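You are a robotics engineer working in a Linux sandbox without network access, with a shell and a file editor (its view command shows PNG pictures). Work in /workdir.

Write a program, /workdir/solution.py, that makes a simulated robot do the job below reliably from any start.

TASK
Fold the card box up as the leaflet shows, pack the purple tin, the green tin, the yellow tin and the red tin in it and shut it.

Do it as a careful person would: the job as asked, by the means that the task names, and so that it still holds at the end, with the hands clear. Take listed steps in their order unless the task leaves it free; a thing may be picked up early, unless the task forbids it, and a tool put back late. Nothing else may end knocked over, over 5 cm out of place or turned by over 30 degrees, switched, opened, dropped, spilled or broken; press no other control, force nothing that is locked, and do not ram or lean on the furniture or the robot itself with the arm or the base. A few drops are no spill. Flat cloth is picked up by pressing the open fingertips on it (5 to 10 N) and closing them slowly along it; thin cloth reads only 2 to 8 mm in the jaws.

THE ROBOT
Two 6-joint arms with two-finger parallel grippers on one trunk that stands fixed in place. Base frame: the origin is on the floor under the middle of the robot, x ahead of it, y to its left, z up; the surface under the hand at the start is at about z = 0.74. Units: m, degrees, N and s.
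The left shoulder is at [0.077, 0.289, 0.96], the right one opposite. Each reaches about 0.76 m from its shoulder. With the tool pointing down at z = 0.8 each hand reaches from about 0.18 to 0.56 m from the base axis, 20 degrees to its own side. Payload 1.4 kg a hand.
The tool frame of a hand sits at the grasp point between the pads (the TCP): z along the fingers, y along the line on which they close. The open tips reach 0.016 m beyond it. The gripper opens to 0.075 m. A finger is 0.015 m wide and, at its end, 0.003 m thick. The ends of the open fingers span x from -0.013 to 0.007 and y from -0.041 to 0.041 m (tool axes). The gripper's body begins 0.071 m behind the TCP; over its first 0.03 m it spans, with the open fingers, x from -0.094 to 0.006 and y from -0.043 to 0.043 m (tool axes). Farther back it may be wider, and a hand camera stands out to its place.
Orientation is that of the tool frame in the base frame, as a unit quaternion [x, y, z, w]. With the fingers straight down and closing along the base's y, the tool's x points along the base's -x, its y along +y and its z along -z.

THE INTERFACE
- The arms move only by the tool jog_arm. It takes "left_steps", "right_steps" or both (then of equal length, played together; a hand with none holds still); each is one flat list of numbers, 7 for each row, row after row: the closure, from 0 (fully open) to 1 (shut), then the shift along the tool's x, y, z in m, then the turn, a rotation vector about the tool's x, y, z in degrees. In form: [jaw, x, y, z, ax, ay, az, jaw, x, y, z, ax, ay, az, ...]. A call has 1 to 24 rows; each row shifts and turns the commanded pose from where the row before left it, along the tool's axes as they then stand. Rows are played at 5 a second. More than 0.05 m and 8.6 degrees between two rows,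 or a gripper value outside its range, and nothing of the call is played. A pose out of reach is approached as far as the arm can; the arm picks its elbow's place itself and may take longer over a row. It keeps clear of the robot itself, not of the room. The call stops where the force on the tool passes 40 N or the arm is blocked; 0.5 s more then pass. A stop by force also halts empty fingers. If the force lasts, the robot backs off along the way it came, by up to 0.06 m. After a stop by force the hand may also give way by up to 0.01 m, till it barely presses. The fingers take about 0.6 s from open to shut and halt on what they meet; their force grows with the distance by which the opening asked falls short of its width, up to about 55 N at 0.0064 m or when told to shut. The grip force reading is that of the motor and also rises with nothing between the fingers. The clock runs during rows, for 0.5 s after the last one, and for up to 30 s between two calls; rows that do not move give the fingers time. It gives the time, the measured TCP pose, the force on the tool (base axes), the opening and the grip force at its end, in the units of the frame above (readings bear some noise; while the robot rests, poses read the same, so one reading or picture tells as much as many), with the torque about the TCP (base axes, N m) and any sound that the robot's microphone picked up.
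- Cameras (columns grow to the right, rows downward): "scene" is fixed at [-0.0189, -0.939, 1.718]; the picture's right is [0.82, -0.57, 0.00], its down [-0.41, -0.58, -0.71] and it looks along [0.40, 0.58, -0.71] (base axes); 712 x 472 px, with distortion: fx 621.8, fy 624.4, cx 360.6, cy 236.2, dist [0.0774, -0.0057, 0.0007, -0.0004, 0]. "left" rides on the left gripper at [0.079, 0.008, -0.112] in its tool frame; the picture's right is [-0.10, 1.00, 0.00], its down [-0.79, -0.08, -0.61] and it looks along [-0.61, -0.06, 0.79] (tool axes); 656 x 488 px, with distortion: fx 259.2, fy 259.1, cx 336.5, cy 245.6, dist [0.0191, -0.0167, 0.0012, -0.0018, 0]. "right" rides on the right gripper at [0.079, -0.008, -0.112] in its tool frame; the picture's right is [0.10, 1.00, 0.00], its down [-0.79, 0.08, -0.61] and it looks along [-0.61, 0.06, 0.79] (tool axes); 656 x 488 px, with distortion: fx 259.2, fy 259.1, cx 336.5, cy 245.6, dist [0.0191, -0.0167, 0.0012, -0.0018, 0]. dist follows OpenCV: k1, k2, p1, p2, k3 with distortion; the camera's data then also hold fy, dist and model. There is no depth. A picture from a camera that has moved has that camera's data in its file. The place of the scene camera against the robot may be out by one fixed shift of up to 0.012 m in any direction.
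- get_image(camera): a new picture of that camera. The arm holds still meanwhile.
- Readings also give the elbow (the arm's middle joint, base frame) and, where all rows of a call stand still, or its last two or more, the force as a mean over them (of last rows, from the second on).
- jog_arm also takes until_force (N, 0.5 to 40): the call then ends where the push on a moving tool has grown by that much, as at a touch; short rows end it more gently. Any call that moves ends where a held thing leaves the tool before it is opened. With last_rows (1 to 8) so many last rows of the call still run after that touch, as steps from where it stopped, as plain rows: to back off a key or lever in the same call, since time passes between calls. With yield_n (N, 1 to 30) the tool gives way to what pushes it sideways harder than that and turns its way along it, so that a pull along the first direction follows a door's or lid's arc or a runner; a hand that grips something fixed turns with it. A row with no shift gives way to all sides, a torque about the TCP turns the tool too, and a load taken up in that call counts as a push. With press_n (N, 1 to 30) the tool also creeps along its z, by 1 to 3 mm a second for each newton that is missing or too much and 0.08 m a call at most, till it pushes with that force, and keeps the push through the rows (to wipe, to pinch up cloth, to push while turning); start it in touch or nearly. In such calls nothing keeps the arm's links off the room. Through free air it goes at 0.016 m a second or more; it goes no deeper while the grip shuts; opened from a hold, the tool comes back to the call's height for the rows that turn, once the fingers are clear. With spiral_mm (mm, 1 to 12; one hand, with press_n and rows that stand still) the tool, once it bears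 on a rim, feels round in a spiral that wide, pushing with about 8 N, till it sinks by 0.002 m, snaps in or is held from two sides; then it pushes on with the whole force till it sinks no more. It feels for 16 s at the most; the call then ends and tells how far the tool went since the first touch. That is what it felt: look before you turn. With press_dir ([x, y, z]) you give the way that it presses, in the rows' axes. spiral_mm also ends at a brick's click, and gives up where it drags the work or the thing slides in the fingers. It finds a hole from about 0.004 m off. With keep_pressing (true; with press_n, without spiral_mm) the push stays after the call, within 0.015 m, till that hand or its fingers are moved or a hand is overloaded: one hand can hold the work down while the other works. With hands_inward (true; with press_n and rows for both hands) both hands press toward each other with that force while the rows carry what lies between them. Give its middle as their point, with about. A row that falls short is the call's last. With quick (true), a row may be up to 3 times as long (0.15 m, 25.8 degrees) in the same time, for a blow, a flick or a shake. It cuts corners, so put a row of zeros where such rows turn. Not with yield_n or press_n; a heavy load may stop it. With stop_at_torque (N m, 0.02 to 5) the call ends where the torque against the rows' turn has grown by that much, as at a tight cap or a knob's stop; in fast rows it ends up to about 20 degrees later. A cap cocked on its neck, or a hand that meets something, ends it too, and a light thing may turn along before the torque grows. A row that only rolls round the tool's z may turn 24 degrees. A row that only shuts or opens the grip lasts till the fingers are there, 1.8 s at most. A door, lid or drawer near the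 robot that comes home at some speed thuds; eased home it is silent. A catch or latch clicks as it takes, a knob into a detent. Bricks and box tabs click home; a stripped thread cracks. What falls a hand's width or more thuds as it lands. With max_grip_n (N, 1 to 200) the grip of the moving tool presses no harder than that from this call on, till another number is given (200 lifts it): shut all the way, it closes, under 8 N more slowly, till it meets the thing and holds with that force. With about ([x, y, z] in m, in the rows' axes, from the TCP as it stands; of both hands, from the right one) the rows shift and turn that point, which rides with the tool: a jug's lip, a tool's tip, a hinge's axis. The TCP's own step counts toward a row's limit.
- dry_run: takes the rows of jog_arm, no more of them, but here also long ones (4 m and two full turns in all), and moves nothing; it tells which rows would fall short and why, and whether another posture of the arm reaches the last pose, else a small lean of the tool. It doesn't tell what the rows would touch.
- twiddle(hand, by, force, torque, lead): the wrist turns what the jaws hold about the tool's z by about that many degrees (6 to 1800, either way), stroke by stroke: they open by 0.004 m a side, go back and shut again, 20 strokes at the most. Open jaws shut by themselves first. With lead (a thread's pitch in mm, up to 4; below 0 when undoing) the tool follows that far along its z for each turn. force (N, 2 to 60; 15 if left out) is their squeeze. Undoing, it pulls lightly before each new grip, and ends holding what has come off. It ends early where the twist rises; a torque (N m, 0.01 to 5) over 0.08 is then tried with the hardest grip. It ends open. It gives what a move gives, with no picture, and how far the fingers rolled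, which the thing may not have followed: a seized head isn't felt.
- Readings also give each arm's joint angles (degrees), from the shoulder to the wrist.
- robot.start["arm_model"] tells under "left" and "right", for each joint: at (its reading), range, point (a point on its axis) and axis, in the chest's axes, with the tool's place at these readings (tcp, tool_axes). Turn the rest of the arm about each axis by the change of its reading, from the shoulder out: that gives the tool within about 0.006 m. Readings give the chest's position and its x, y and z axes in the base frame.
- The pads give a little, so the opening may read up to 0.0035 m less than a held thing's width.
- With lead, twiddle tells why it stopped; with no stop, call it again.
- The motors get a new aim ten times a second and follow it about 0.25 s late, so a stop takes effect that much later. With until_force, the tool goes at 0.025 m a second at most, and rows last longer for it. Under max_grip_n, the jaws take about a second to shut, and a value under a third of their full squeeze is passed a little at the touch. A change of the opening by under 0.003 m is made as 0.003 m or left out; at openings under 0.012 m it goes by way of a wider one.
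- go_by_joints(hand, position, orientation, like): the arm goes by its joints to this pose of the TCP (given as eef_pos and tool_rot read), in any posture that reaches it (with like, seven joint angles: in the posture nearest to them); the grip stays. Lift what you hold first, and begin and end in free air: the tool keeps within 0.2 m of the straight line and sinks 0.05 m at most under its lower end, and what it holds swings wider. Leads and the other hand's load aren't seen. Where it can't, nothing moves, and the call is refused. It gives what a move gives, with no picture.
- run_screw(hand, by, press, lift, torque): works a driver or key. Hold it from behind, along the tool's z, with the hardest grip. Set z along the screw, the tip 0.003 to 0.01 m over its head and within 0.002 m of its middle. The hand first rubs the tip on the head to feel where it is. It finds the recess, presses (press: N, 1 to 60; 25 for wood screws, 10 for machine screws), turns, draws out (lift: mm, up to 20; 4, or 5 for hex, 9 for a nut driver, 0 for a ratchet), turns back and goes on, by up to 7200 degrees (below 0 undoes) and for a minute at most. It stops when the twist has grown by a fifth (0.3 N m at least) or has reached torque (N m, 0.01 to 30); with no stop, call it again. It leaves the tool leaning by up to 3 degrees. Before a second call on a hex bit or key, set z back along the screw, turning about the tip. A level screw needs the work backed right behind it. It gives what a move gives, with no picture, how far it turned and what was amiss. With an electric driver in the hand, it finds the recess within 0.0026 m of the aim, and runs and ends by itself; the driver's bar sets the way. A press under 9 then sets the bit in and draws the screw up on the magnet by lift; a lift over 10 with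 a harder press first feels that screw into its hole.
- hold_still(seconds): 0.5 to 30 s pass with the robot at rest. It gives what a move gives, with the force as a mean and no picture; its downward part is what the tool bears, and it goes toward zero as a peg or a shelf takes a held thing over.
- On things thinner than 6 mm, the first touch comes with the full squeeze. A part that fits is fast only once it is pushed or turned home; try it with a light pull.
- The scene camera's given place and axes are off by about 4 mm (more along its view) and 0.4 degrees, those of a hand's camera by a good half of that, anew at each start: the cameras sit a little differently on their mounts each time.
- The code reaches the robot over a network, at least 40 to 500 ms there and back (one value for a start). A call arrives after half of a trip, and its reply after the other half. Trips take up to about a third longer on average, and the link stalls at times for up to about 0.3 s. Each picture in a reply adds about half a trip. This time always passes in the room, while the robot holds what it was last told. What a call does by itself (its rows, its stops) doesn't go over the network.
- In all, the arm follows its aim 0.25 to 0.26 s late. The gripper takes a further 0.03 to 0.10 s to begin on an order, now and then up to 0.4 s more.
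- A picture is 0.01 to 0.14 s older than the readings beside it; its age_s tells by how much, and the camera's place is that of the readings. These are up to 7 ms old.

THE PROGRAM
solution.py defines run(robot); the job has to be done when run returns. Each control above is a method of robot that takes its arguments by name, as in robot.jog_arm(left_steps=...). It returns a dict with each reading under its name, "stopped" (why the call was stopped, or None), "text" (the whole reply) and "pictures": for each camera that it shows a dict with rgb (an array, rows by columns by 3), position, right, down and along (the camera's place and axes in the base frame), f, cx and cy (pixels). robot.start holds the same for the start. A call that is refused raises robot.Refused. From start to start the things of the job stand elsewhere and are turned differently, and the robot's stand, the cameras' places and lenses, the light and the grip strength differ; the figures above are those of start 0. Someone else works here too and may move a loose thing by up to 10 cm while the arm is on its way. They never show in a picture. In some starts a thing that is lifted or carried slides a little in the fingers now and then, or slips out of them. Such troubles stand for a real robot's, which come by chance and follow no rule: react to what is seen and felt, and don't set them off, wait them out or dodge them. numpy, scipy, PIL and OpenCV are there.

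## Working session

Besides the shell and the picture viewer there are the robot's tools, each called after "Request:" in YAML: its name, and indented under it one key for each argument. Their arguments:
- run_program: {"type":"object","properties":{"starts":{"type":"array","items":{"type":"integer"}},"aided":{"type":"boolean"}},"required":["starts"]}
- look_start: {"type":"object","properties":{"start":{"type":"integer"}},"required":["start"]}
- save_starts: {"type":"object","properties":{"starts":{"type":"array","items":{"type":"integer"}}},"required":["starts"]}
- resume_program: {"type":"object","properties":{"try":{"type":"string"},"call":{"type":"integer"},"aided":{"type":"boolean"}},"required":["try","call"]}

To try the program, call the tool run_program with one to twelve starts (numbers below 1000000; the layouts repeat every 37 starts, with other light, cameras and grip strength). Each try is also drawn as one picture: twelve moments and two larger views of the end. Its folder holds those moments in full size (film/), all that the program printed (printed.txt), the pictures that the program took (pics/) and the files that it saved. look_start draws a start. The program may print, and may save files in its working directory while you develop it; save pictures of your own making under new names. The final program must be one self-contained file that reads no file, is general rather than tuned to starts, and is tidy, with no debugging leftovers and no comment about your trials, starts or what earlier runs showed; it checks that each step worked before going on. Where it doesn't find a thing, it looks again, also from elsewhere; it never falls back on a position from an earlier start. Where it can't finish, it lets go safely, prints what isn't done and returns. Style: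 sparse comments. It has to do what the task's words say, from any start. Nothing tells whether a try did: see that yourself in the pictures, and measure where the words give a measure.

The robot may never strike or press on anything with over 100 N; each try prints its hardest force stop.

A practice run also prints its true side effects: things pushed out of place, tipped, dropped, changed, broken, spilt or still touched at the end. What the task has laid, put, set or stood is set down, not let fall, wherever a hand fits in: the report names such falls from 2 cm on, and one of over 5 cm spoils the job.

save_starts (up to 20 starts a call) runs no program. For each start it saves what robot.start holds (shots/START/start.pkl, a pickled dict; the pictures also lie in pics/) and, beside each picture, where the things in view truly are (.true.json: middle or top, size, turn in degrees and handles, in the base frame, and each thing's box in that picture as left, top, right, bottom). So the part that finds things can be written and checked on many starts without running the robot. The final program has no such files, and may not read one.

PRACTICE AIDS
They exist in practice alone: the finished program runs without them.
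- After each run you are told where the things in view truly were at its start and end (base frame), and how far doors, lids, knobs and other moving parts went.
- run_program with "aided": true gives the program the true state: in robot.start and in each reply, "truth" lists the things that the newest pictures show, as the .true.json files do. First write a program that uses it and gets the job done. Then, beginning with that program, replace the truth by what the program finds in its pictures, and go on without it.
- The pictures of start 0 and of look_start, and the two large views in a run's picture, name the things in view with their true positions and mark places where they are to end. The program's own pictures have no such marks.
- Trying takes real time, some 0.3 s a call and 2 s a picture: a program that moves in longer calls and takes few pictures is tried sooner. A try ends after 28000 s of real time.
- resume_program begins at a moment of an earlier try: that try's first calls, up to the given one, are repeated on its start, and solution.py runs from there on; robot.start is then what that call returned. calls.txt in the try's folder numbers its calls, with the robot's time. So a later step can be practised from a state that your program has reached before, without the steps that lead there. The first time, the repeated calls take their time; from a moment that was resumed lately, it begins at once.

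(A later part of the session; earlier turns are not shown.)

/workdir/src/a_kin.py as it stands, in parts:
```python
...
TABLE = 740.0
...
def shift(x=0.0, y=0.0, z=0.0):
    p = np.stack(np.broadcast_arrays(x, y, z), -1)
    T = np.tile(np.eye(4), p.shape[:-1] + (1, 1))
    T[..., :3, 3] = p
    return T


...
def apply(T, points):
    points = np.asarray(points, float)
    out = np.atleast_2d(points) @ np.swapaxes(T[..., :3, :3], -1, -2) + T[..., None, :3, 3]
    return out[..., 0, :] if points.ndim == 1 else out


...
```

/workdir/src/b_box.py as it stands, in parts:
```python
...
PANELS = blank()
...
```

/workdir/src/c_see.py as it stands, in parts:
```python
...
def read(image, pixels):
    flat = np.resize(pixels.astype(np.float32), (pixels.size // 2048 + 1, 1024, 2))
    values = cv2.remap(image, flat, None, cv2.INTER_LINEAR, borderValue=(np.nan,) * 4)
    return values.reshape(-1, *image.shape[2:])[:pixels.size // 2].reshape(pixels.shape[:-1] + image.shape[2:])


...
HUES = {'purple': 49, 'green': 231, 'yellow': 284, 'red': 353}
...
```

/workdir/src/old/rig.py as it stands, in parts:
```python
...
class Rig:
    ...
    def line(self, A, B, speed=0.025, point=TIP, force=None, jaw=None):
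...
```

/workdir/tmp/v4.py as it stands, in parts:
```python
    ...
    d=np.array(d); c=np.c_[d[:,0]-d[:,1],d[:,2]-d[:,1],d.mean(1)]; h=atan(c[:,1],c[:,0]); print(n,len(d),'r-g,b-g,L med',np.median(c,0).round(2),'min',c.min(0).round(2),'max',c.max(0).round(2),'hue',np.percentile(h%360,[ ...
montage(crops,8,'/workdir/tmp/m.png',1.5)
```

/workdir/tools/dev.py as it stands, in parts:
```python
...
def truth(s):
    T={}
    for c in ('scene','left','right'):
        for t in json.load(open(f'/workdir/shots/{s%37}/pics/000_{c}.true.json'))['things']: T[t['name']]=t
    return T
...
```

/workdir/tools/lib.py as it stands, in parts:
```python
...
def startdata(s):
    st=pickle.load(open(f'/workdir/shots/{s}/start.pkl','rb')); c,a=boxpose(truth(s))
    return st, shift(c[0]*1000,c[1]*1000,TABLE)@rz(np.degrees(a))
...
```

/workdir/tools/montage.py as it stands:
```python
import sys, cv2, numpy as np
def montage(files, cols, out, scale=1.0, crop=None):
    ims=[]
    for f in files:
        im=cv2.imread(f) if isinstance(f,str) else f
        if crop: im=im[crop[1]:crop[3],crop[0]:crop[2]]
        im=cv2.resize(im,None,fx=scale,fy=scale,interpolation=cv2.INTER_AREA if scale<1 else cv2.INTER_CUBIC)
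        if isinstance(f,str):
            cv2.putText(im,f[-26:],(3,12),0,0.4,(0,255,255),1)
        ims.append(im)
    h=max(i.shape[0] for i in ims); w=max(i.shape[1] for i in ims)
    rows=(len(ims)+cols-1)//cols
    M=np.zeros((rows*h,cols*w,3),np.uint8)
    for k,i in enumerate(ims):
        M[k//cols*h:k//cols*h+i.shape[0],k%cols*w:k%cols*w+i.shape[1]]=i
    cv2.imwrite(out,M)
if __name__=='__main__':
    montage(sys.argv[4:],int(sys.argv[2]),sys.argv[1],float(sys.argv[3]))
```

```bash
cd /workdir; cat src/f_acts.py
```

```text
def toe(R):
    """The lowest point of the shut fingertips, in the tool's frame."""
    return np.stack(np.broadcast_arrays(-0.5 + 7.5 * np.clip(-R[..., 2, 0] / 0.09, -1, 1), 0, 16), -1)


def table_of(rows, stage):
    """The columns of a table, read between its rows."""
    return [np.interp(stage, np.arange(len(rows)), column) for column in np.transpose(rows)]


Task = namedtuple('Task', 'hand poses cost conditions')
HOLD_GAPE = 50.0
FLAT_PANELS = ('base', 'front', 'top', 'inner', 'back', 'lid')
ROLL = ('front', 'top', 'inner', 'near front ear', 'far front ear')
# The front wall's three angles; then the tool's tilt, its opening, the fingertip's overlap and its push inward and up.
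ROLLING = np.array([(0, 2, 8, 35, 0, 12, 0, -1), (0, 2, 8, 35, 0, 12, 2, -1), (1, 6, 17, 35, 0, 24, 5, -1), (15, 12, 28, 35, 0, 22, 3, 0),
                    (42, 14, 29, 35, 30, 13, 2, 0.5), (72, 12, 24, 38, 50, 9, 2, -1), (88, 16, 28, 38, 60, 8, 2.5, -2),
                    (87, 26, 54, 34, 60, 9, 0.5, -4), (85, 26, 88, 24, 48, 14, -1, -4), (88, 32, 114, 10, 30, 14, -1, -3),
                    (90, 45, 120, 2, 16, 16, 0, -2), (90, 58, 118, 0, 15, 10, 0, 0)], float)
# The back wall's and the lid's angles; the fingertip's place along the lid, its distance from it and its push.
SHUTTING = np.array([(0, 0, 205, 42, 0), (0, 0, 160, 34, 0), (50, 3, 135, 12, 0.5), (68, 6, 115, 2, 1), (84, 10, 100, 1, 1.5),
                     (90, 28, 100, 1, 2), (90, 47, 100, 0, 2), (90, 63, 105, 0, 2), (90, 72, 105, 0, 4), (90, 84, 105, 0, 5), (90, 91, 105, 0, 8)], float)


class Hands(Lookout):
    """The single folds and moves, each planned for the box as it now lies."""

    def ground(self, name):
        """As the crease's frame, but on the underside of the card."""
        return self.box.crease(name) @ shift(z=-CARD / 2)

    def holds(self, hand, xs, ys, push, box=None):
        """Ways to press on the blank with both fingertips."""
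        x, y, roll, tilt = grid(xs, ys, np.arange(-180, 180, 30), [-45, -35, -25, -12, 0, 12, 25, 35, 45])
        R = self.box.pose @ shift(x, y, CARD) @ rz(roll) @ ry(tilt) @ DOWN
        conditions = dict(width=HOLD_GAPE, force=np.array([0, 0, -push]), point=toe(R), touch=FLAT_PANELS, box=box)
        return Task(hand, placed(R, toe(R)), abs(tilt) / 150, conditions)

    def pair(self, work, hold, what, lever=None):
        """The best way for one hand to work while the other holds."""
        scores = [self.rate(task.hand, task.poses, **task.conditions) for task in (work, hold)]
        a, b = shortlist(scores[0], work.cost, 24), shortlist(scores[1], hold.cost, 400)
        if len(a) == 0 or len(b) == 0:
            raise Unreachable(f'found no way for the {(hold if len(a) else work).hand} hand to {what}')
        gap = apart(*(self.bulk(task.hand, task.poses[rows], **rows_of(task.conditions, rows, len(task.poses))) for task, rows in ((work, a), (hold, b))))
        score = np.minimum(gap, np.minimum.outer(scores[0][a], scores[1][b]))
        cost = work.cost[a] + hold.cost[b].T + (lever(a, b) if lever else 0)
        i, j = np.unravel_index(np.argmax(merit(score, cost)), score.shape)
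        self.planned(what, score[i, j], cost[i, j], 'work %.2f hold %.2f gap %.2f' % (scores[0][a[i]], scores[1][b[j]], gap[i, j]))  #d
        if score[i, j] < 0.05:
            raise Unreachable(f'found no room for both hands to {what}')
        return a[i], hold.poses[b[j], 0]

    def approach(self, hand, pose, width):
        self.go(hand, pose, width)
        return self.look(hand)

    def hold(self, hand, pose, push, side=np.zeros(3), height=25):
        arm, point = self.arms[hand], toe(pose)
        self.go(hand, shift(z=height) @ pose, HOLD_GAPE)
        self.land(hand, pose, point)
        self.busy.add(hand)
        pose = shift(*(apply(arm.pose, point) - apply(pose, point))) @ pose
        force = np.array([0, 0, -0.7 * push])
        for share in (0, 1):
            self.play(hand, [Step(pose, None, force + share * side, point)] * 3)
            force[2] -= np.clip(push + arm.force[2], -10, 10)
        print('  hold', hand, apply(inv(self.box.pose) @ arm.pose, point).round(), 'tilt %.0f' % np.degrees(np.arccos(-pose[2, 2])), arm.force.round())  #d

    def let_go(self, hand, rise=30):
        arm = self.arms[hand]
        self.busy.discard(hand)
        self.play(hand, [Step(arm.goal)] + [Step(T) for T in between(arm.goal, shift(z=rise) @ arm.goal)])

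    def pry(self, name, length, touch, spots):
        """Starts a flat flap off the table: one fingertip presses behind the crease, the other pad turns the edge up."""
        hand, G = 'left' if name == 'top' else 'right', self.ground(name)
        arm = self.arms[hand]
        v, facing, cant, most = grid(spots, [-1, 1], [-25, -12, 0, 12, 25], [17, 22, 27, 32])
        lean = np.linspace(0, 1, 3) * (most + 3) - 3
        R = G @ shift(length - 69, v, CARD) @ ry(-lean) @ rx(cant) @ rz(90 * facing) @ DOWN
        heel = toe(R[:, :1]) + facing[..., None] * [0, 40, 0]
        i = self.choose(hand, placed(R, heel), GAPE, abs(cant) / 60 + (32 - most) / 30 + abs(v) / 500, 'start the ' + name, touch=touch,
                        force=along(G, -np.array([0, 5, 5]), 0, -28), point=heel)
        v, facing, cant, most, corner = v[i, 0], facing[i, 0], cant[i, 0], most[i, 0], heel[i, 0] * [1, 0, 1]
        print('  v', v, 'facing', facing, 'cant', cant, 'most', most)  #d

        def inner(width):
            return corner + [0, facing * (width / 2 + 2.5), 0]

        def at(u, z, lean, point):
            return placed(G @ shift(u, v, z) @ ry(-lean) @ rx(cant) @ rz(90 * facing) @ DOWN, point)

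        def bear(leans, width, gape, **options):
            self.play(hand, [Step(at(u, CARD, lean, inner(width)), gape, along(G, *force), inner(width)) for lean in leans], **options)

        outer = corner - [0, facing * GAPE / 2, 0]
        G = self.approach(hand, at(length + 8, 30, -3.5, outer), GAPE) @ G
        G = shift(z=self.land(hand, at(length + 8, 0, -3.5, outer), outer)) @ G
        u, v = apply(inv(G) @ arm.pose, inner(GAPE))[:2]
        force = np.array([0, 0, -20.0])
        for _ in range(2):
            bear([-2.8] * 3, GAPE, GAPE)
            force[2] -= np.clip(31 + arm.force[2], -10, 10)
        bear([-2.8] * 5, GAPE - 6, 0, max_grip_n=11)
        widths = [arm.width]  #d
        # Each new limit makes the jaws take up their slack.
        for n, lean in enumerate(np.arange(2, most + 1, 5)):
            force[0] = -np.clip(lean + 1, 0, 5)
            force[2] -= 0.5 * np.clip(31 + arm.force[2], -6, 6)
            bear([lean - 3.3, lean - 1.6, lean, lean], arm.width, 0, max_grip_n=9.5 + n % 2 * 0.5)
            widths.append(arm.width)  #d
            if arm.width < 35:
                break
        print('  u %.1f' % u, np.round(widths), self.state('scene'))  #d
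        u, t = apply(inv(G) @ arm.pose, inner(arm.width))[0], np.linspace(0, 1, 9)[1:]
        easing = zip(lean * (1 - t) + 8 * t, np.interp(t, (0, 0.5), (arm.width, GAPE)), 0.7 * force * np.c_[(1 - t) ** 2, 0 * t, 1 - t * t])
        steps = [Step(at(u, CARD, lean, inner(width)), width, along(G, *push), inner(width)) for lean, width, push in easing]
        self.play(hand, steps + [Step(at(u, 30, 8, inner(GAPE)))] * 2, max_grip_n=200)

    def sweep(self, name, most):
        """The right hand sweeps a started flap over while the left one pins the panel that it hangs on."""
        hand, length, parent, G = 'right', LENGTHS[name], PANELS[name].parent, self.ground(name)
        rest, high, s = self.box.angles[name], 0.6 * length, np.sign(PANELS[name].hinge[0])

        def face(angle, r=length):
            return np.array([r * cos(angle) + 1.5 * sin(angle), 1.5 + r * sin(angle) - 1.5 * cos(angle)])

        # The fingertip's distance from the crease and its height; its push inward and down.
        low = np.clip(face(rest)[1] - 16, 2, high)
        under = face(rest)[1] - low
        way = [(face(rest)[0] + 12, low, 0, 0)] + [(face(rest)[0] + 1, low, push, 0) for push in (1, 3, 4.5)]
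        way += [(*(face(a) + [2, -under]), 5, 0) for a in np.arange(rest + 6, 75, 6) if face(a)[1] - under < high]
        way += [(u, high, 5, 0) for u in np.arange(way[-1][0] - 7, -0.05 * length, -7)]
        way += [(*face(a, min(0.74 * length, high / sin(a))), 5.5 * sin(a), -6 * cos(a)) for a in np.linspace(106, most, 2 + int((most - 106) / 10))]
        way = np.array(way)
        back = [(u, z, 0.4 * push, 0) for u, z, push, _ in way[:3:-1] if u < 8] + [(15, high + 3, 0, 0), (25, 45, 0, 0), (25, 70, 0, 0)]
        spots = s * np.array([-50, -30, -10]) if parent == 'base' else s * np.array([-25, -5, 15, 30]) if s else [-30, 0, 30]
        v, facing, lean, cant, wide = grid(spots, [-1, 1], [-15, -8, -3, 3, 10], [-35, -20, -10, 0, 10, 20, 35], [0, 1])
        R = ry(-lean) @ rx(cant) @ rz(90 * facing) @ DOWN

        def steps(rows, i=slice(None)):
            u, z, push, down = np.transpose(rows)
            gape = wide[i] * np.interp(u, (-30, 0, 35), (14, 35, GAPE))
            nose = toe(G @ R[i]) + (facing[i] * np.where(wide[i], -gape / 2, 3))[..., None] * [0, 1, 0]
            return placed(G @ shift(u, v[i], z) @ R[i], nose), gape, along(G, -push, 0, -down), nose

        poses, gape, force, nose = steps(way[[0, 3, np.argmin(abs(way[:, 0] - 8)), -1]])
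        conditions = dict(width=gape, force=force, point=nose, touch=family(name) + (parent,), box=self.box.but({name: np.array([rest, rest, 80, most])}))
        cost = (cant / 40) ** 2 + (lean + 15) / 60 - 0.15 * wide + 9 * wide * (low - GAPE * sin(lean) < 6)
        if parent == 'base':
            hold = self.holds(OTHER[hand], s * np.array([-30, -10, 10]), [-10, 15, 40, 60], 25)
        else:
            hold = self.holds(OTHER[hand], [-25, 0, 25], [-200, -180, -160], 25)
        spot = apply(inv(G) @ hold.poses[:, 0], TIP)
        i, pose = self.pair(Task(hand, poses, cost, conditions), hold, 'fold the ' + name, lambda a, b: abs(v[a] - spot[b, 1]) / 200 - spot[b, 0] / 400)
        print('  v', v[i], 'facing', facing[i], 'lean', lean[i], 'cant', cant[i], 'wide', wide[i])  #d
        G = self.approach(hand, shift(z=35) @ poses[i, 0], gape[i, 0]) @ G
        self.hold(OTHER[hand], pose, 25, along(G, 2, 0, 0))
        there, home = ([Step(*step) for step in zip(*steps(rows, i))] for rows in (way, back))
        self.play(hand, [Step(shift(z=z) @ there[0].pose) for z in (16, 6)] + there[:5])
        self.follow(hand, there[5:] + there[-1:] * 2)
        print('  over', self.state('scene'))  #d
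        self.play(hand, home)
        self.let_go(OTHER[hand])

    def fold_ear(self, name, most):
        """One finger sweeps the ear round while the other stays outside the side; the jaws then close on both."""
        side, front = PANELS[name].parent, 'front' in name
        hand, rest = 'left' if front else 'right', self.box.angles[name]
        box = self.box.but({side: max(self.box.angles[side], 85)})
        E = box.crease(name)
        inward = -np.sign(E[2, 1])
        H = E @ rx(90 * inward)
        angles = np.r_[rest - 24, rest - 12, np.linspace(rest, most, 17)]
        x = 42 * cos(angles) + 1.5 * sin(angles)
        y = 42 * sin(angles) - 1.5 * cos(angles) - np.interp(angles, (70, 100), (5, 0))
        gape = np.maximum(y + np.interp(angles, (118, 142), (25, 2.5)), 14)
        tilt, swing, cant = grid([30, 36, 42, 50], [-24, -12, 0, 12, 24], [-10, 0, 10])
        point = np.stack(np.broadcast_arrays(-8, -inward * gape / 2, 16), -1)
        poses = placed(H @ shift(x, inward * y, 0) @ rz(swing * np.interp(angles, (60, 130), (1, 0.3))) @ rx(cant) @ ori(180, tilt, 180), point)
        push = np.interp(angles, (rest - 12, rest + 10, max(100, rest + 11), 140), (0, 0.8, 0.8, 0))
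        force = along(H, -push * sin(angles), inward * push * cos(angles), 0)
        key = np.arange(0, len(angles), 3)
        conditions = dict(width=gape[key], force=force[key], point=point[key], touch=(name, side), box=box.but({name: np.maximum(angles[key], rest)}))
        cost = abs(tilt - 44) / 30 + abs(swing) / 60 + abs(cant) / 30
        hold = self.holds(OTHER[hand], [-30, 0, 30], [-30, -65, -112] if front else [20, 50], 20)
        i, pose = self.pair(Task(hand, poses[:, key], cost, conditions), hold, 'fold the ' + name)
        print('  tilt', tilt[i], 'swing', swing[i], 'cant', cant[i])  #d
        fix = self.approach(hand, shift(z=45) @ poses[i, 0], gape[0])
        steps = [Step(*step) for step in zip(fix @ poses[i], gape, force, point)]
        self.hold(OTHER[hand], pose, 20)
        self.play(hand, [Step(shift(z=20) @ steps[0].pose), steps[0]])
        self.follow(hand, steps + steps[-1:])
        print('  over', self.state(hand))  #d
        back = [step._replace(force=np.zeros(3)) for step, angle in zip(steps, angles) if angle > 70][::-1]
        self.play(hand, back + [Step(shift(z=z) @ back[-1].pose) for z in (0, 20, 45)])
        self.let_go(OTHER[hand])

    def roll_front(self):
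        """One finger rolls the front wall up and over the ears, then the other backs it from outside."""
        hand, G = 'left', self.ground('front')
        stage = np.arange(0.75, len(ROLLING) - 0.9, 0.25)
        *angles, tilt, gape, overlap, push, lift = table_of(ROLLING, stage)
        edge = apply(inv(G) @ self.box.but(dict(zip(ROLL, angles))).panel('inner'), [0, 194.5, 0])
        heading = np.maximum(sum(angles), 102 - tilt)
        u = edge[:, 0] - overlap * cos(heading) + np.interp(heading, (150, 200), (3, 0)) + 12 * (stage < 1)
        z = np.maximum(edge[:, 2] - overlap * sin(heading), 0.5)
        v, facing, first, last = grid([-35, -15, 15, 35], [-1, 1], [-25, -12, 0, 12, 25], np.arange(-45, 46, 11.25))
        R = G @ shift(u, v, z) @ ry(tilt) @ rx(first + (last - first) * np.clip((stage - 9.5) / 1.5, 0, 1)) @ rz(90 * facing) @ DOWN
        point = (facing * gape / 2)[..., None] * [0, 1, 0] + TIP + (toe(R) - TIP) * (z < 15)[:, None]
        poses, force = placed(R, point), along(G, -push, 0, lift)
        key = np.arange(1, len(stage), 4)
        box = self.box.but({name: a[key] for name, a in zip(ROLL, angles)})
        roll = Task(hand, poses[:, key], abs(first) / 60 + abs(last) / 120 + abs(v) / 150,
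                    dict(width=gape[key], force=force[key], point=point[:, key], box=box, touch=ROLL + ('base',)))
        cost = roll.cost + np.clip(1 - self.rate(hand, roll.poses, **roll.conditions), 0, None)[:, None] * 2
        i, press = self.pair(Task(hand, poses[:, -1:], cost, dict(width=15, touch=ROLL + ('base',))), self.ridge(), 'press the tabs home')
        same = (v == v[i]) & (facing == facing[i]) & (last == last[i])
        i, pose = self.pair(roll._replace(cost=roll.cost + 99 * ~same), self.holds('right', [-20, 0, 20], [-65, -50, -35], 25), 'fold the front wall')
        print('  v', v[i], 'facing', facing[i], 'cant', first[i], last[i])  #d
        before = self.box.pose
        poses = self.approach(hand, shift(z=30) @ poses[i, 0], 0) @ poses[i]
        self.hold('right', pose, 25)
        steps = [Step(*step) for step in zip(shift(z=self.land(hand, poses[0], point[i, 0])) @ poses, gape, force, point[i])]
        self.busy.add(hand)
        self.follow(hand, steps)
        self.play(hand, [steps[-1]._replace(width=0)] * 5, max_grip_n=14)
        print('  rolled w %.1f' % self.arms[hand].width, self.state('right'))  #d
        self.box.angles.update(front=90, top=60, inner=120)
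        for end in ('near ', 'far '):
            self.box.angles.update({end + 'side': 90, end + 'front ear': 90})
        self.let_go('right')
        self.latch(self.box.pose @ inv(before) @ press)

    def ridge(self):
        """Ways to press on the front wall's top."""
        v, facing, swing, tilt, cant = grid([-55, -40, -25, 25, 40, 55], [-1, 1], [-40, -20, 0, 20, 40], [-25, -12, 0], np.arange(-45, 46, 15))
        R = self.ground('front') @ shift(-5, v, np.array([58, 85])) @ ry(tilt) @ rx(cant) @ rz(90 + 90 * facing + swing) @ DOWN
        conditions = dict(width=0, force=np.array([(0, 0, -34), (0, 0, 0)]), touch=ROLL, box=self.box.but(dict(front=90, top=60, inner=120)))
        return Task('right', placed(R, TIP), abs(tilt) / 50 + abs(cant) / 100 + abs(swing) / 100 + abs(v) / 200, conditions)

    def latch(self, pose):
        """The right hand presses on the wall's top while the left one, which pinches it, draws the tabs down into their slots."""
        left, right = self.arms['left'], self.arms['right']
        pose = self.approach('right', shift(z=25) @ pose, 0) @ pose
        self.land('right', pose)
        pose, force = shift(*(apply(right.pose, TIP) - apply(pose, TIP))) @ pose, np.array([0, 0, -15.0])
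        self.heard, pinch = '', left.goal
        for push in (25, 30, 33, 33):
            self.play('right', [Step(pose, 0, force)] * 3)
            force[2] -= 0.8 * np.clip(push + right.force[2], -10, 10)
        print('  pressed', apply(inv(self.ground('front')) @ right.pose, TIP).round(1), right.force.round(), self.state('right'))  #d
        for depth, pull in ((3, 8), (6, 14), (9, 18), (12, 22)):
            if self.heard.count('click') < 2:
                self.play('left', [Step(shift(z=-depth) @ pinch, 0, np.array([0, 0, -pull]))] * 3)
                print('  down', depth, 'w %.1f' % left.width, left.force.round(), right.force.round(), self.heard)  #d
        if self.heard.count('click') < 2:
            self.play('left', [Step(shift(z=-8) @ pinch, 18)] * 4)
            for grip in (4, 7, 10):
                self.play('left', [Step(left.goal, 0)] * 7, max_grip_n=grip)
                print('  light', grip, 'w %.1f' % left.width, right.force.round(), self.heard, self.state('right'))  #d
        self.play('left', [Step(left.pose)] * 2)
        self.let_go('right')
        self.play('left', [Step(left.goal, 30)] * 4, max_grip_n=200)
        self.let_go('left', 60)

    def tipped(self, angle):
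        G = self.box.crease('back')
        return Box(G @ ry(angle) @ inv(G) @ self.box.pose, self.box.angles | {'back': angle})

    def fold_back(self):
        """The right hand pins the lid while a left fingertip tips the tray up onto its back wall."""
        hand, arm, flat = 'left', self.arms['left'], self.box.but({'back': 0})
        angles = np.r_[0, 0, 0, np.linspace(0, 93, 21)]
        off, push = np.r_[14, 6, 0, np.zeros(21)], np.r_[0, 0, 2, np.full(21, 4.0)]
        trays = self.tipped(angles).pose
        v, roll, first, last, cant = grid([-30, 0, 30], [-180, -135, -90, -45, 0], [25, 35, 45], [0, 20, 40], [-30, -15, 0, 15, 30])
        R = self.box.pose @ rx(-(first + (last - first) * angles / 90)) @ ry(cant) @ rz(roll) @ DOWN
        R[..., :3, 3] = (trays @ shift(v, WALL + 5 + off, 36))[..., :3, 3]
        poses, force = placed(R, TIP), along(trays, 0, -push, 0)
        key = [0, 3, 8, 13, 18, 23]
        work = Task(hand, poses[:, key], abs(cant) / 100 + abs(v) / 200 + abs(first - 45) / 100 + abs(last - 20) / 200 + abs(roll + 90) / 400,
                    dict(width=0, force=force[key], box=self.tipped(angles[key]), touch=ROLL))
        i, pose = self.pair(work, self.holds('right', [-20, 0, 20], [-235, -210, -185], 20, self.tipped(90)), 'fold the back wall')
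        print('  v', v[i], 'roll', roll[i], 'tilt', first[i], last[i], 'cant', cant[i])  #d
        poses = self.approach(hand, shift(z=35) @ poses[i, 0], 0) @ poses[i]
        steps = [Step(T, 0, f) for T, f in zip(poses, force)]
        self.hold('right', pose, 20, height=25 + 140 * sin(self.box.angles['back']))
        self.move(hand, poses[0])
        self.follow(hand, steps)
        print('  over', self.state('scene'))  #d
        self.play(hand, [step._replace(force=step.force * k / 12) for k, step in list(enumerate(steps[11:]))[::-1]])
        self.move(hand, shift(*along(trays[11], 0, 25, 0)) @ poses[11])
        self.let_go('right', 130)
        over = shift(*along(trays, 0, -8, 26).T) @ poses
        self.move(hand, shift(z=40) @ arm.goal)
        self.move(hand, over[14])
        self.play(hand, [Step(T) for T in over[14:2:-1]])
        self.let_go(hand, 40)

    def press_flat(self):
        """Lays the lid down again for its flaps to be folded."""
        lid = self.holds('right', [-20, 0, 20], [-235, -210, -185], 8, self.box.but({'back': 0}))
        i, pose = self.pair(lid, self.holds('left', [-30, 0, 30], [20, 50], 15), 'lay the lid flat')
        self.hold('left', pose, 15)
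        self.hold('right', lid.poses[i, 0], 8, height=25 + 160 * np.tan(np.radians(self.box.angles['back'])))
        self.let_go('right', 60)
        self.let_go('left', 60)

    def carry(self, hand, wall, B):
        """Slides the box to the pose B by a wall that stands."""
        boxes = Box(np.array([self.box.pose, B]), self.box.angles)
        G = boxes.crease(wall) @ ry(90 - self.box.angles[wall]) @ shift(-3.3 * (wall == 'front'))
        v, facing, cant = grid([-45, -20, 0, 20, 45], [-1, 1], np.arange(-45, 46, 7.5))
        poses = placed(G @ shift(0, v, 28) @ rx(cant) @ rz(90 * facing) @ DOWN, TIP)
        poses = poses[self.choose(hand, poses, 25, abs(cant) / 100 + abs(v) / 150, 'slide the box', box=boxes, touch=family(wall) + ROLL[3:])]
        if OTHER[hand] not in self.busy:
            self.park(OTHER[hand])
        poses[0] = self.approach(hand, shift(z=45) @ poses[0], 40) @ poses[0]
        self.move(hand, poses[0], pace=15)
        self.play(hand, [Step(poses[0], 0)] * 6, max_grip_n=20)
        self.move(hand, poses[1], pace=10, rest=2)
        self.box.pose = B
        self.play(hand, [Step(poses[1], 35)] * 4, max_grip_n=200)
        self.let_go(hand, 45)

    def spot(self, hand, colour, place):
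        """Where the tin is in the hand's own reckoning, if it is near that place."""
        view = self.picture(hand)
        pose, score = locate([view], tin_shape(colour), shift(*place), (20, 20, 0), (4, 2))
        self.record('tin', hand, view, (colour, pose, score))  #d
        if score < 0.3:
            raise Trouble(f'the {colour} tin is not where it should be')
        return pose[:3, 3]

    def pack(self, colour, x, y):
        """Sets a tin down in the tray."""
        place = self.tins.pop(colour)
        ends = np.array([shift(*place) @ rz(yaw_of(self.box.pose)), self.box.pose @ shift(x, y, CARD)])
        roll, tilt, spin = grid(np.arange(-180, 180, 15), [-24, -12, 0, 12, 24], np.arange(-90, 91, 30))
        poses = ends @ placed(rz(roll + spin * np.array([1, 0])) @ shift(z=9) @ ry(tilt) @ DOWN, TIP)
        cost, gapes = abs(tilt) / 80 + abs(spin) / 400, np.array([GAPE, 62])
        try:
            hand = max(HANDS, key=lambda hand: merit(self.rate(hand, poses, gapes), cost[:, 0]).max())
            i = self.choose(hand, poses, gapes, cost, f'pack the {colour} tin')
        finally:
            self.tins[colour] = place
        arm, (start, end) = self.arms[hand], poses[i]
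        print('  roll', roll[i], 'tilt', tilt[i], 'spin', spin[i])  #d
        self.go(hand, shift(z=55) @ start, GAPE)
        start = shift(*(self.spot(hand, colour, place) - place)) @ start
        del self.tins[colour]
        self.move(hand, start, pace=10, rest=3)
        self.play(hand, [Step(start, 0)] * 7, max_grip_n=25)
        if abs(arm.width - 2 * TIN_RADIUS) > 4:
            raise Trouble(f'missed the {colour} tin')
        self.laden.add(hand)
        try:
            self.move(hand, shift(z=70) @ start, pace=15)
            self.go(hand, shift(z=67) @ end)
            print('  held w %.1f' % arm.width, self.state(hand))  #d
            if arm.width < 2 * TIN_RADIUS - 6:
                raise Trouble(f'the {colour} tin slipped')
            self.land(hand, end)
        except Trouble:
            if arm.width > 2 * TIN_RADIUS - 6:
                self.move(hand, shift(z=70) @ arm.goal, pace=15)
                self.go(hand, shift(z=70) @ start)
                self.land(hand, start)
            raise
        finally:
            self.laden.discard(hand)
        self.play(hand, [Step(arm.goal, 62)] * 4, max_grip_n=200)
        self.move(hand, shift(z=70) @ end, pace=15, rest=2)
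        self.tins[colour] = self.spot(hand, colour, ends[1, :3, 3])

    def shut(self):
        """A right fingertip sweeps the lid over. The left hand straddles the front wall, and its inner finger steers the tuck flap in."""
        stage = np.arange(0, len(SHUTTING) - 0.9, 0.25)
        back, lid, r, off, push = table_of(np.maximum(SHUTTING, [self.box.angles['back'], self.box.angles['lid'], 0, 0, 0]), stage)
        box = self.box.but(dict(back=back, lid=lid))
        F = box.panel('lid')
        v, roll, first, last, cant = grid([-20, 0, 20], [0, 90, 180], [22, 30, 38], [8, 16, 24], [-24, -12, 0, 12, 24])
        R = self.box.pose @ rx(first + (last - first) * np.clip(stage - 4, 0, 3) / 3) @ ry(cant) @ rz(roll) @ DOWN
        R[..., :3, 3] = (F @ shift(v, -137.7 - r, -off - 2 * (stage < 6)))[..., :3, 3]
        poses, force = placed(R, TIP), along(F, 0, 0, push) * np.where(stage[:, None] > 6.5, [0, 0, 1], 1)
        key = np.arange(0, len(stage), 4)
        work = Task('right', poses[:, key], abs(cant) / 100 + abs(v) / 200 + (38 - first) / 60 + last / 100,
                    dict(width=0, force=force[key], box=box.pick((slice(None), key)), touch=('lid', 'tuck')))
        tilt = np.r_[np.linspace(55, 15, 9), 23, 31, 38]
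        gape = (10 + 12 * sin(tilt)) / cos(tilt) + 2
        u, facing, lean = grid([-20, 0, 20], [0, 180], [-24, -12, 0, 12, 24])
        pad = -(cos(facing) * gape / 2)[..., None] * [0, 1, 0] + [0, 0, 4]
        horn = placed(self.box.pose @ shift(u, 78, 54) @ rx(-tilt) @ ry(lean) @ rz(facing) @ DOWN, pad)
        i, pose = self.pair(work, Task('left', horn[:, [0, 4, 8]], abs(u) / 100 + abs(lean) / 60, dict(width=gape[[0, 4, 8]], touch=ROLL)), 'shut the lid')
        j = np.argmin(abs(horn[:, 0] - pose).sum((1, 2)))
        print('  v', v[i], 'roll', roll[i], 'tilt', first[i], last[i], 'cant', cant[i], 'L', u[j], facing[j], lean[j])  #d
        steps = [Step(T, 0, f) for T, f in zip(poses[i], force)]
        self.go('right', steps[0].pose, 0)
        fix = self.approach('left', shift(z=45) @ pose, gape[0] + 16)
        horn = [Step(T, g, np.array([0, 0, -6 * sin(t)]), p) for T, g, t, p in zip(fix @ horn[j], gape, tilt, pad[j])]
        self.move('left', shift(z=6) @ horn[0].pose, pace=10)
        self.play('left', horn[:1] * 4)
        self.busy |= set(HANDS)
        self.follow('right', steps[:29] + steps[28:29])
        print('  swept', self.state('left'))  #d
        self.follow('left', horn[1:9] + horn[8:9] * 2)
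        print('  horn', self.state('left'))  #d
        self.follow('right', steps[29:33] + steps[32:33] * 2)
        print('  down', self.state('left'))  #d
        for n in range(3):
            self.play('left', [horn[9 + n]] * 2)
            self.play('right', [steps[34 + n]] * 3)
        print('  in', self.state('left'))  #d
        self.move('left', horn[-1].pose @ shift(z=-45), pace=8)
        self.follow('right', steps[37:] + steps[-1:] * 2)
        self.let_go('right', 100)
        self.busy.clear()
```

```bash
cd /workdir; cat tools/lib.py tools/plan.py tools/smoke.py tools/mock.py tools/mk.sh tools/dev.py; ls tmp | tail -50
```

```text
import sys; sys.path.insert(0,'/workdir/tools')
import glob, pickle, time
from dev import loadpic, truth, boxpose
from montage import montage
for _f in sorted(glob.glob('/workdir/src/[a-x]_*.py')): exec(compile(open(_f).read(),_f,'exec'))
def startdata(s):
    st=pickle.load(open(f'/workdir/shots/{s}/start.pkl','rb')); c,a=boxpose(truth(s))
    return st, shift(c[0]*1000,c[1]*1000,TABLE)@rz(np.degrees(a))
def startview(st,cam):
    B={h:balls(h,ik(h,tool_pose(st,h))[0],75) for h in HANDS}; o=[cam,OTHER[cam]] if cam in HANDS else HANDS
    return View(st['pictures'][cam],camera_pose(st['pictures'][cam]),np.vstack([B[h] for h in o]))
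def draw(view,box=None,camera=None,text='',scale=1):
    im=view.lens['rgb'][:,:,::-1].copy(); im[np.isnan(view.free)]//=2; im[np.isnan(view.free),0]+=50
    im=cv2.resize(im,None,fx=scale,fy=scale,interpolation=cv2.INTER_CUBIC)
    if box is not None:
        o=view.outline(box,view.pose if camera is None else camera)
        for p,op in zip(o.pixels[o.seen],o.open[o.seen]): cv2.circle(im,tuple(((p+.5)*scale*16-8).astype(int)),20,(0,255,0) if op else (255,255,0),-1,cv2.LINE_AA,4)
    cv2.putText(im,text,(3,18),0,0.6,(0,255,255),2); return im
"""Planning only: python3 tools/plan.py [-v] starts..."""
exec(open('/workdir/tools/lib.py').read())
ROOM=pickle.load(open('/workdir/tmp/leaflets.pkl','rb'))
import builtins
class Dry(Job):
    verbose=False
    def __init__(g,s):
        st,B=startdata(s); Job.__init__(g,type('R',(),{'start':st})); g.box=Box(B); L,(near,left,right)=ROOM[s]; T=truth(s); g.log=[]
        if s==26: L=shift(642,-75,TABLE)
        left=round((left-22)/50)*50+22 if s not in(26,24,19) else right+745; near=near if near>100 else 120 if s==12 else 170
        g.top=np.array([(near,left-745),(L[0,3],left)]); g.fixtures.update(leaflet=leaflet_solid(L),wall=wall_solid(left-765))
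        g.tins={c:np.array(T[c+' tin']['centre'])*1000-[0,0,10] for c in HUES}
        for h in HANDS: g.go(h,shift(280,330*SIDE[h],960)@DOWN)
    def go(g,hand,pose,width=None):
        a=g.arms[hand]; a.q=a.aim=a.solve(pose)[0]; a.command=fk(hand,a.q)
    def park(g,hand): g.go(hand,shift(280,330*SIDE[hand],960)@DOWN)
    def play(g,hand,steps,**k): g.arms[hand].width=54; g.go(hand,steps[-1].pose)
    def follow(g,hand,steps): pass
    def land(g,hand,pose,point=None): g.go(hand,pose); return 0
    def look(g,hand): return np.eye(4)
    def inspect(g,*a): pass
    def spot(g,hand,colour,place): return place
    def checkpoint(g,n): pass
    def planned(g,what,score,cost,text):
        g.log.append((what,score,cost))
        if g.verbose: builtins.print('  plan',what,'%.2f cost %.2f'%(score,cost),text)
    def until(g,what,done,act,check,tries=4):
        for _ in range(2):
            if done(): break
            n=len(g.log)
            try: act()
            except Unreachable as e:
                if g.verbose: builtins.print(e)
                g.log[n:]=[(what,-1,0)]; g.busy.clear(); g.fake(what)
    def fake(g,what):
        A=g.box.angles; n=what.split('the ')[1]
        if n=='front wall': A.update(dict(top=6,inner=6) if A['top']<1 else LATCHED|{e+k:90 for e in('near ','far ') for k in('side','front ear')})
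        elif n=='back wall': A['back']=29
        elif n=='lid flat': A['back']=3
        elif n=='lid': A.update(back=88,lid=94)
        elif 'tin' in n: g.tins[n[:-4]]=apply(g.box.pose,[*SPOTS[n[:-4]],3])
        elif 'ear' in n: A[n]=88
        else: A[n]=19 if A[n]<8 else 86 if 'side' in n else 100 if 'wing' in n else 64
def code(what):
    w=what.split(); return ('p' if w[0]=='start' else '')+''.join(x[0] for x in w[2:]).upper()
def report(s,g):
    B=startdata(s)[1]
    builtins.print('%2d %3.0f %4.0f %3.0f lf%3.0f |'%(s,B[0,3],B[1,3],yaw_of(B),g.top[1,0]-B[0,3]),' '.join('%s%s'%(code(w),'!' if sc<0 else ':%.1f'%sc+('c%.1f'%c if c>1 else '')) for w,sc,c in g.log if sc<0.45 or c>1),flush=True)
if __name__=='__main__':
    args=sys.argv[1:]; Dry.verbose='-v' in args
    if not Dry.verbose: print=lambda *a,**k:None
    else: Dry.explain=0.3
    for s in [int(a) for a in args if a!='-v']:
        g=Dry(s)
        for step in g.steps(): step()
        report(s,g)
"""Runs the start-up with a kinematic stand-in whose cameras draw the flat blank."""
import sys; sys.path.insert(0,'/workdir'); sys.path.insert(0,'/workdir/tools')
import os, pickle, numpy as np, cv2
import solution as S
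from mock import Mock
from dev import truth, boxpose
class Sim(Mock):
    def __init__(s,n):
        Mock.__init__(s,n); c,a=boxpose(truth(n)); s.B=S.shift(c[0]*1000,c[1]*1000,740)@S.rz(np.degrees(a)); s.g=None
        s.mount={h:S.inv(s.T[h])@S.camera_pose(s.start['pictures'][h]) for h in S.HANDS}; s.L=pickle.load(open('/workdir/tmp/leaflets.pkl','rb'))[n]; s.n=n
    def get_image(s,camera):
        p=dict(s.start['pictures'][camera])
        if camera in S.HANDS:
            v=S.View.__new__(S.View); v.lens=p; C=S.inv(s.T[camera]@s.mount[camera]); im=np.zeros_like(p['rgb']); im[:]=(200,120,50)
            def fill(P,col):
                P=np.array(P,float); P=np.vstack([np.linspace(a,b,40) for a,b in zip(P,np.roll(P,-1,0))]); X=S.apply(C,P); X=X[X[:,2]>25]
                if len(X)>2: cv2.fillPoly(im,[(np.clip(v.project(X),-3000,3000)*16).astype(np.int32)],col,cv2.LINE_AA,4)
            L,(near,left,right)=s.L; fill([(near,left,740),(near,right,740),(900,right,740),(900,left,740)],(100,100,95))
            fill(S.apply(L@S.ry(19),[(0,-210,0),(0,210,0),(0,210,280),(0,-210,280)]),(200,200,200))
            box=S.Box(s.B,s.g.box.angles if s.g else None)
            for k,(n,q) in enumerate(S.PANELS.items()): fill(S.apply(box.panel(n),np.c_[q.outline,np.full(len(q.outline),3)]),tuple(int(c*(1-(0.03*k if box.angles[n] else 0))) for c in (140,110,80)))
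            a=np.arange(0,360,45)
            for n,col in zip(S.HUES,((110,60,130),(60,130,60),(200,170,60),(190,60,55))): fill(np.array(truth(s.n)[n+' tin']['centre'])*1000+np.c_[29*S.cos(a),29*S.sin(a),8+0*a],col)
            p['rgb']=im
        return {'pictures':{camera:p},'truth':s.start['truth']}
os.makedirs('/workdir/tmp/mock',exist_ok=True); os.chdir('/workdir/tmp/mock')
m=Sim(int(sys.argv[1])); old=S.Job.__init__
sv=S.Job.survey
def survey(g): sv(g); m.g=g
S.Job.survey=survey
S.Rig.land=lambda s,h,p,pt=None:(s.move(h,p),0)[1]
S.Rig.trace=lambda *a:None
S.Rig.follow=lambda s,h,steps:s.play(h,steps)
S.run(m)
"""Kinematic stand-in: python3 tools/mock.py START [ckpt]"""
import sys, os, json, pickle, numpy as np
sys.path.insert(0,'/workdir'); sys.path.insert(0,'/workdir/tools')
import solution as S
from dev import truth
from scipy.spatial.transform import Rotation as Rot
class Mock:
    class Refused(Exception): pass
    def __init__(s,n):
        s.start=pickle.load(open(f'/workdir/shots/{n}/start.pkl','rb')); s.start['truth']=list(truth(n).values())
        s.T={h:S.tool_pose(s.start,h) for h in S.HANDS}; s.w={h:0.075 for h in S.HANDS}; s.rows=0
    def reply(s):
        r=dict(s.start); r['stopped']=None; r['text']=''
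        for h in S.HANDS:
            r[h+'_eef_pos']=(s.T[h][:3,3]/1000).tolist(); r[h+'_tool_rot']=Rot.from_matrix(s.T[h][:3,:3]).as_quat().tolist(); r[h+'_grip_width']=s.w[h]
        return r
    def jog_arm(s,**a):
        for h in S.HANDS:
            R=np.reshape(a.get(h+'_steps',[]),(-1,7)); assert len(R)<=24; s.rows+=len(R)
            for r in R:
                assert 0<=r[0]<=1 and np.linalg.norm(r[1:4])<=0.05 and np.linalg.norm(r[4:])<=8.6,r
                s.T[h]=s.T[h]@S.twist(np.r_[r[1:4]*1000,r[4:]]); s.w[h]=0.075*(1-r[0])
        return s.reply()
    def hold_still(s,seconds): return s.reply()
    def get_image(s,camera): return {'pictures':s.start['pictures'],'truth':s.start['truth']}
if __name__=='__main__':
    os.makedirs('/workdir/tmp/mock',exist_ok=True); os.chdir('/workdir/tmp/mock')
    m=Mock(int(sys.argv[1]) if len(sys.argv)>1 else 1)
    if hasattr(S,'fit_flat'): S.fit_flat=lambda *a,**k: None
    old=S.restore
    def restore(robot,path,cls=None):
        g=old(robot,path,cls); m.T={h:a.command for h,a in g.arms.items()}; return g
    S.restore=restore; S.Rig.land=lambda s,h,p,pt=None:(s.move(h,p),0)[1]
    S.cheat=lambda g,cam='scene':''
    S.run(m); print('rows',m.rows)
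#!/bin/bash
cd /workdir; cat src/[a-w]_*.py src/x_dev.py "$@" > solution.py; python3 -m py_compile solution.py
import json, numpy as np, cv2, pickle
from scipy.spatial.transform import Rotation as Rot
def loadpic(path):
    p=json.load(open(path.replace('.png','.json')))
    p={k:(np.array(v) if isinstance(v,list) else v) for k,v in p.items()}
    p['rgb']=cv2.imread(path)[:,:,::-1].copy()
    return p
def truth(s):
    T={}
    for c in ('scene','left','right'):
        for t in json.load(open(f'/workdir/shots/{s%37}/pics/000_{c}.true.json'))['things']: T[t['name']]=t
    return T
def boxpose(T):
    b=T['card box']; c=np.array(b['centre']); a=np.radians(b['yaw']-180)
    num=0;den=0
    for n,m in (('card box inner wall',(0,169.5)),('card box back wall',(0,-112.3)),('card box lid',(0,-219.4)),('card box right front ear',(-112.1,112.2)),('card box right back ear',(-112.1,-112.2)),('card box front wall',(0,112.3)),('card box right side',(-112.2,0)),('card box left side',(112.2,0))):
        if n in T:
            d=(np.array(T[n]['centre'])-c)[:2]*1000
            num+=m[0]*d[1]-m[1]*d[0]; den+=m[0]*d[0]+m[1]*d[1]
    a=np.arctan2(num,den)
    return c,a
def K(p): return np.array([[p['f'],0,p['cx']],[0,p['fy'],p['cy']],[0,0,1.]])
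def proj(p,P,R=None,t=None):
    R=np.array([p['right'],p['down'],p['along']]) if R is None else R
    t=p['position'] if t is None else t
    X=(np.asarray(P,float).reshape(-1,3)-t)@R.T
    return cv2.projectPoints(X,np.zeros(3),np.zeros(3),K(p),np.array(p['dist'],float))[0][:,0]
a.png
a1.py
a2.py
a3.py
a4.py
a5.py
e1.py
e10.py
e11.py
e12.py
e2.py
e3.py
e4.py
e5.py
e6.py
e7.py
e8.py
e9.py
fits.pkl
leaflets.pkl
m.png
mock
plan_all.txt
r.py
stroke.py
t.py
top.py
top2.py
v1.py
v2.py
v3.py
v4.py
v5.py
```

```bash
cd /workdir; cat > tmp/t.py <<'EOF'
exec(open('/workdir/tools/lib.py').read())
ROOM=pickle.load(open('/workdir/tmp/leaflets.pkl','rb'))
import matplotlib; matplotlib.use('Agg'); import matplotlib.pyplot as plt
EOF
python3 tmp/t.py; cat > tmp/t.py <<'EOF'
exec(open('/workdir/tools/lib.py').read())
ROOM=pickle.load(open('/workdir/tmp/leaflets.pkl','rb'))
ims=[]
for s in range(37):
    st,B=startdata(s); T=truth(s); L,(near,left,right)=ROOM[s]
    if s==26: L=shift(642,-75,TABLE)
    left=round((left-22)/50)*50+22 if s not in(26,24,19) else right+745; near=near if near>100 else 120 if s==12 else 170
    im=np.full((160,260,3),255,np.uint8)
    px=lambda p:(int(110-p[1]/4.4),int(165-p[0]/4.4))
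    cv2.rectangle(im,px((near,left)),px((L[0,3],left-745)),(200,200,200),-1)
    a,b=apply(L,[(0,-210,0),(0,210,0)]); cv2.line(im,px(a),px(b),(255,0,0),2)
    for n,p in PANELS.items():
        cv2.polylines(im,[np.array([px(q) for q in apply(B,np.c_[p.outline,np.zeros(len(p.outline))])])],True,(0,80,160),1)
    for c,col in zip(HUES,((160,0,160),(0,160,0),(0,200,220),(0,0,220))):
        cv2.circle(im,px(np.array(T[c+' tin']['centre'])*1000),6,col,-1)
    cv2.line(im,px((0,0)),px((120,0)),(0,0,0),1); cv2.line(im,px((400,480)),px((400,440)),(0,0,0),1)
    cv2.putText(im,str(s),(2,150),0,0.5,(0,0,0),1); cv2.rectangle(im,(0,0),(259,159),(0,0,0),1); ims.append(im)
ims+= [ims[0]*0]*5
cv2.imwrite('tmp/m.png',np.vstack([np.hstack(ims[i:i+6]) for i in range(0,42,6)]))
EOF
python3 tmp/t.py
```

```text
Traceback (most recent call last):
  File "/workdir/tmp/t.py", line 3, in <module>
    import matplotlib; matplotlib.use('Agg'); import matplotlib.pyplot as plt
    ^^^^^^^^^^^^^^^^^
ModuleNotFoundError: No module named 'matplotlib'
```

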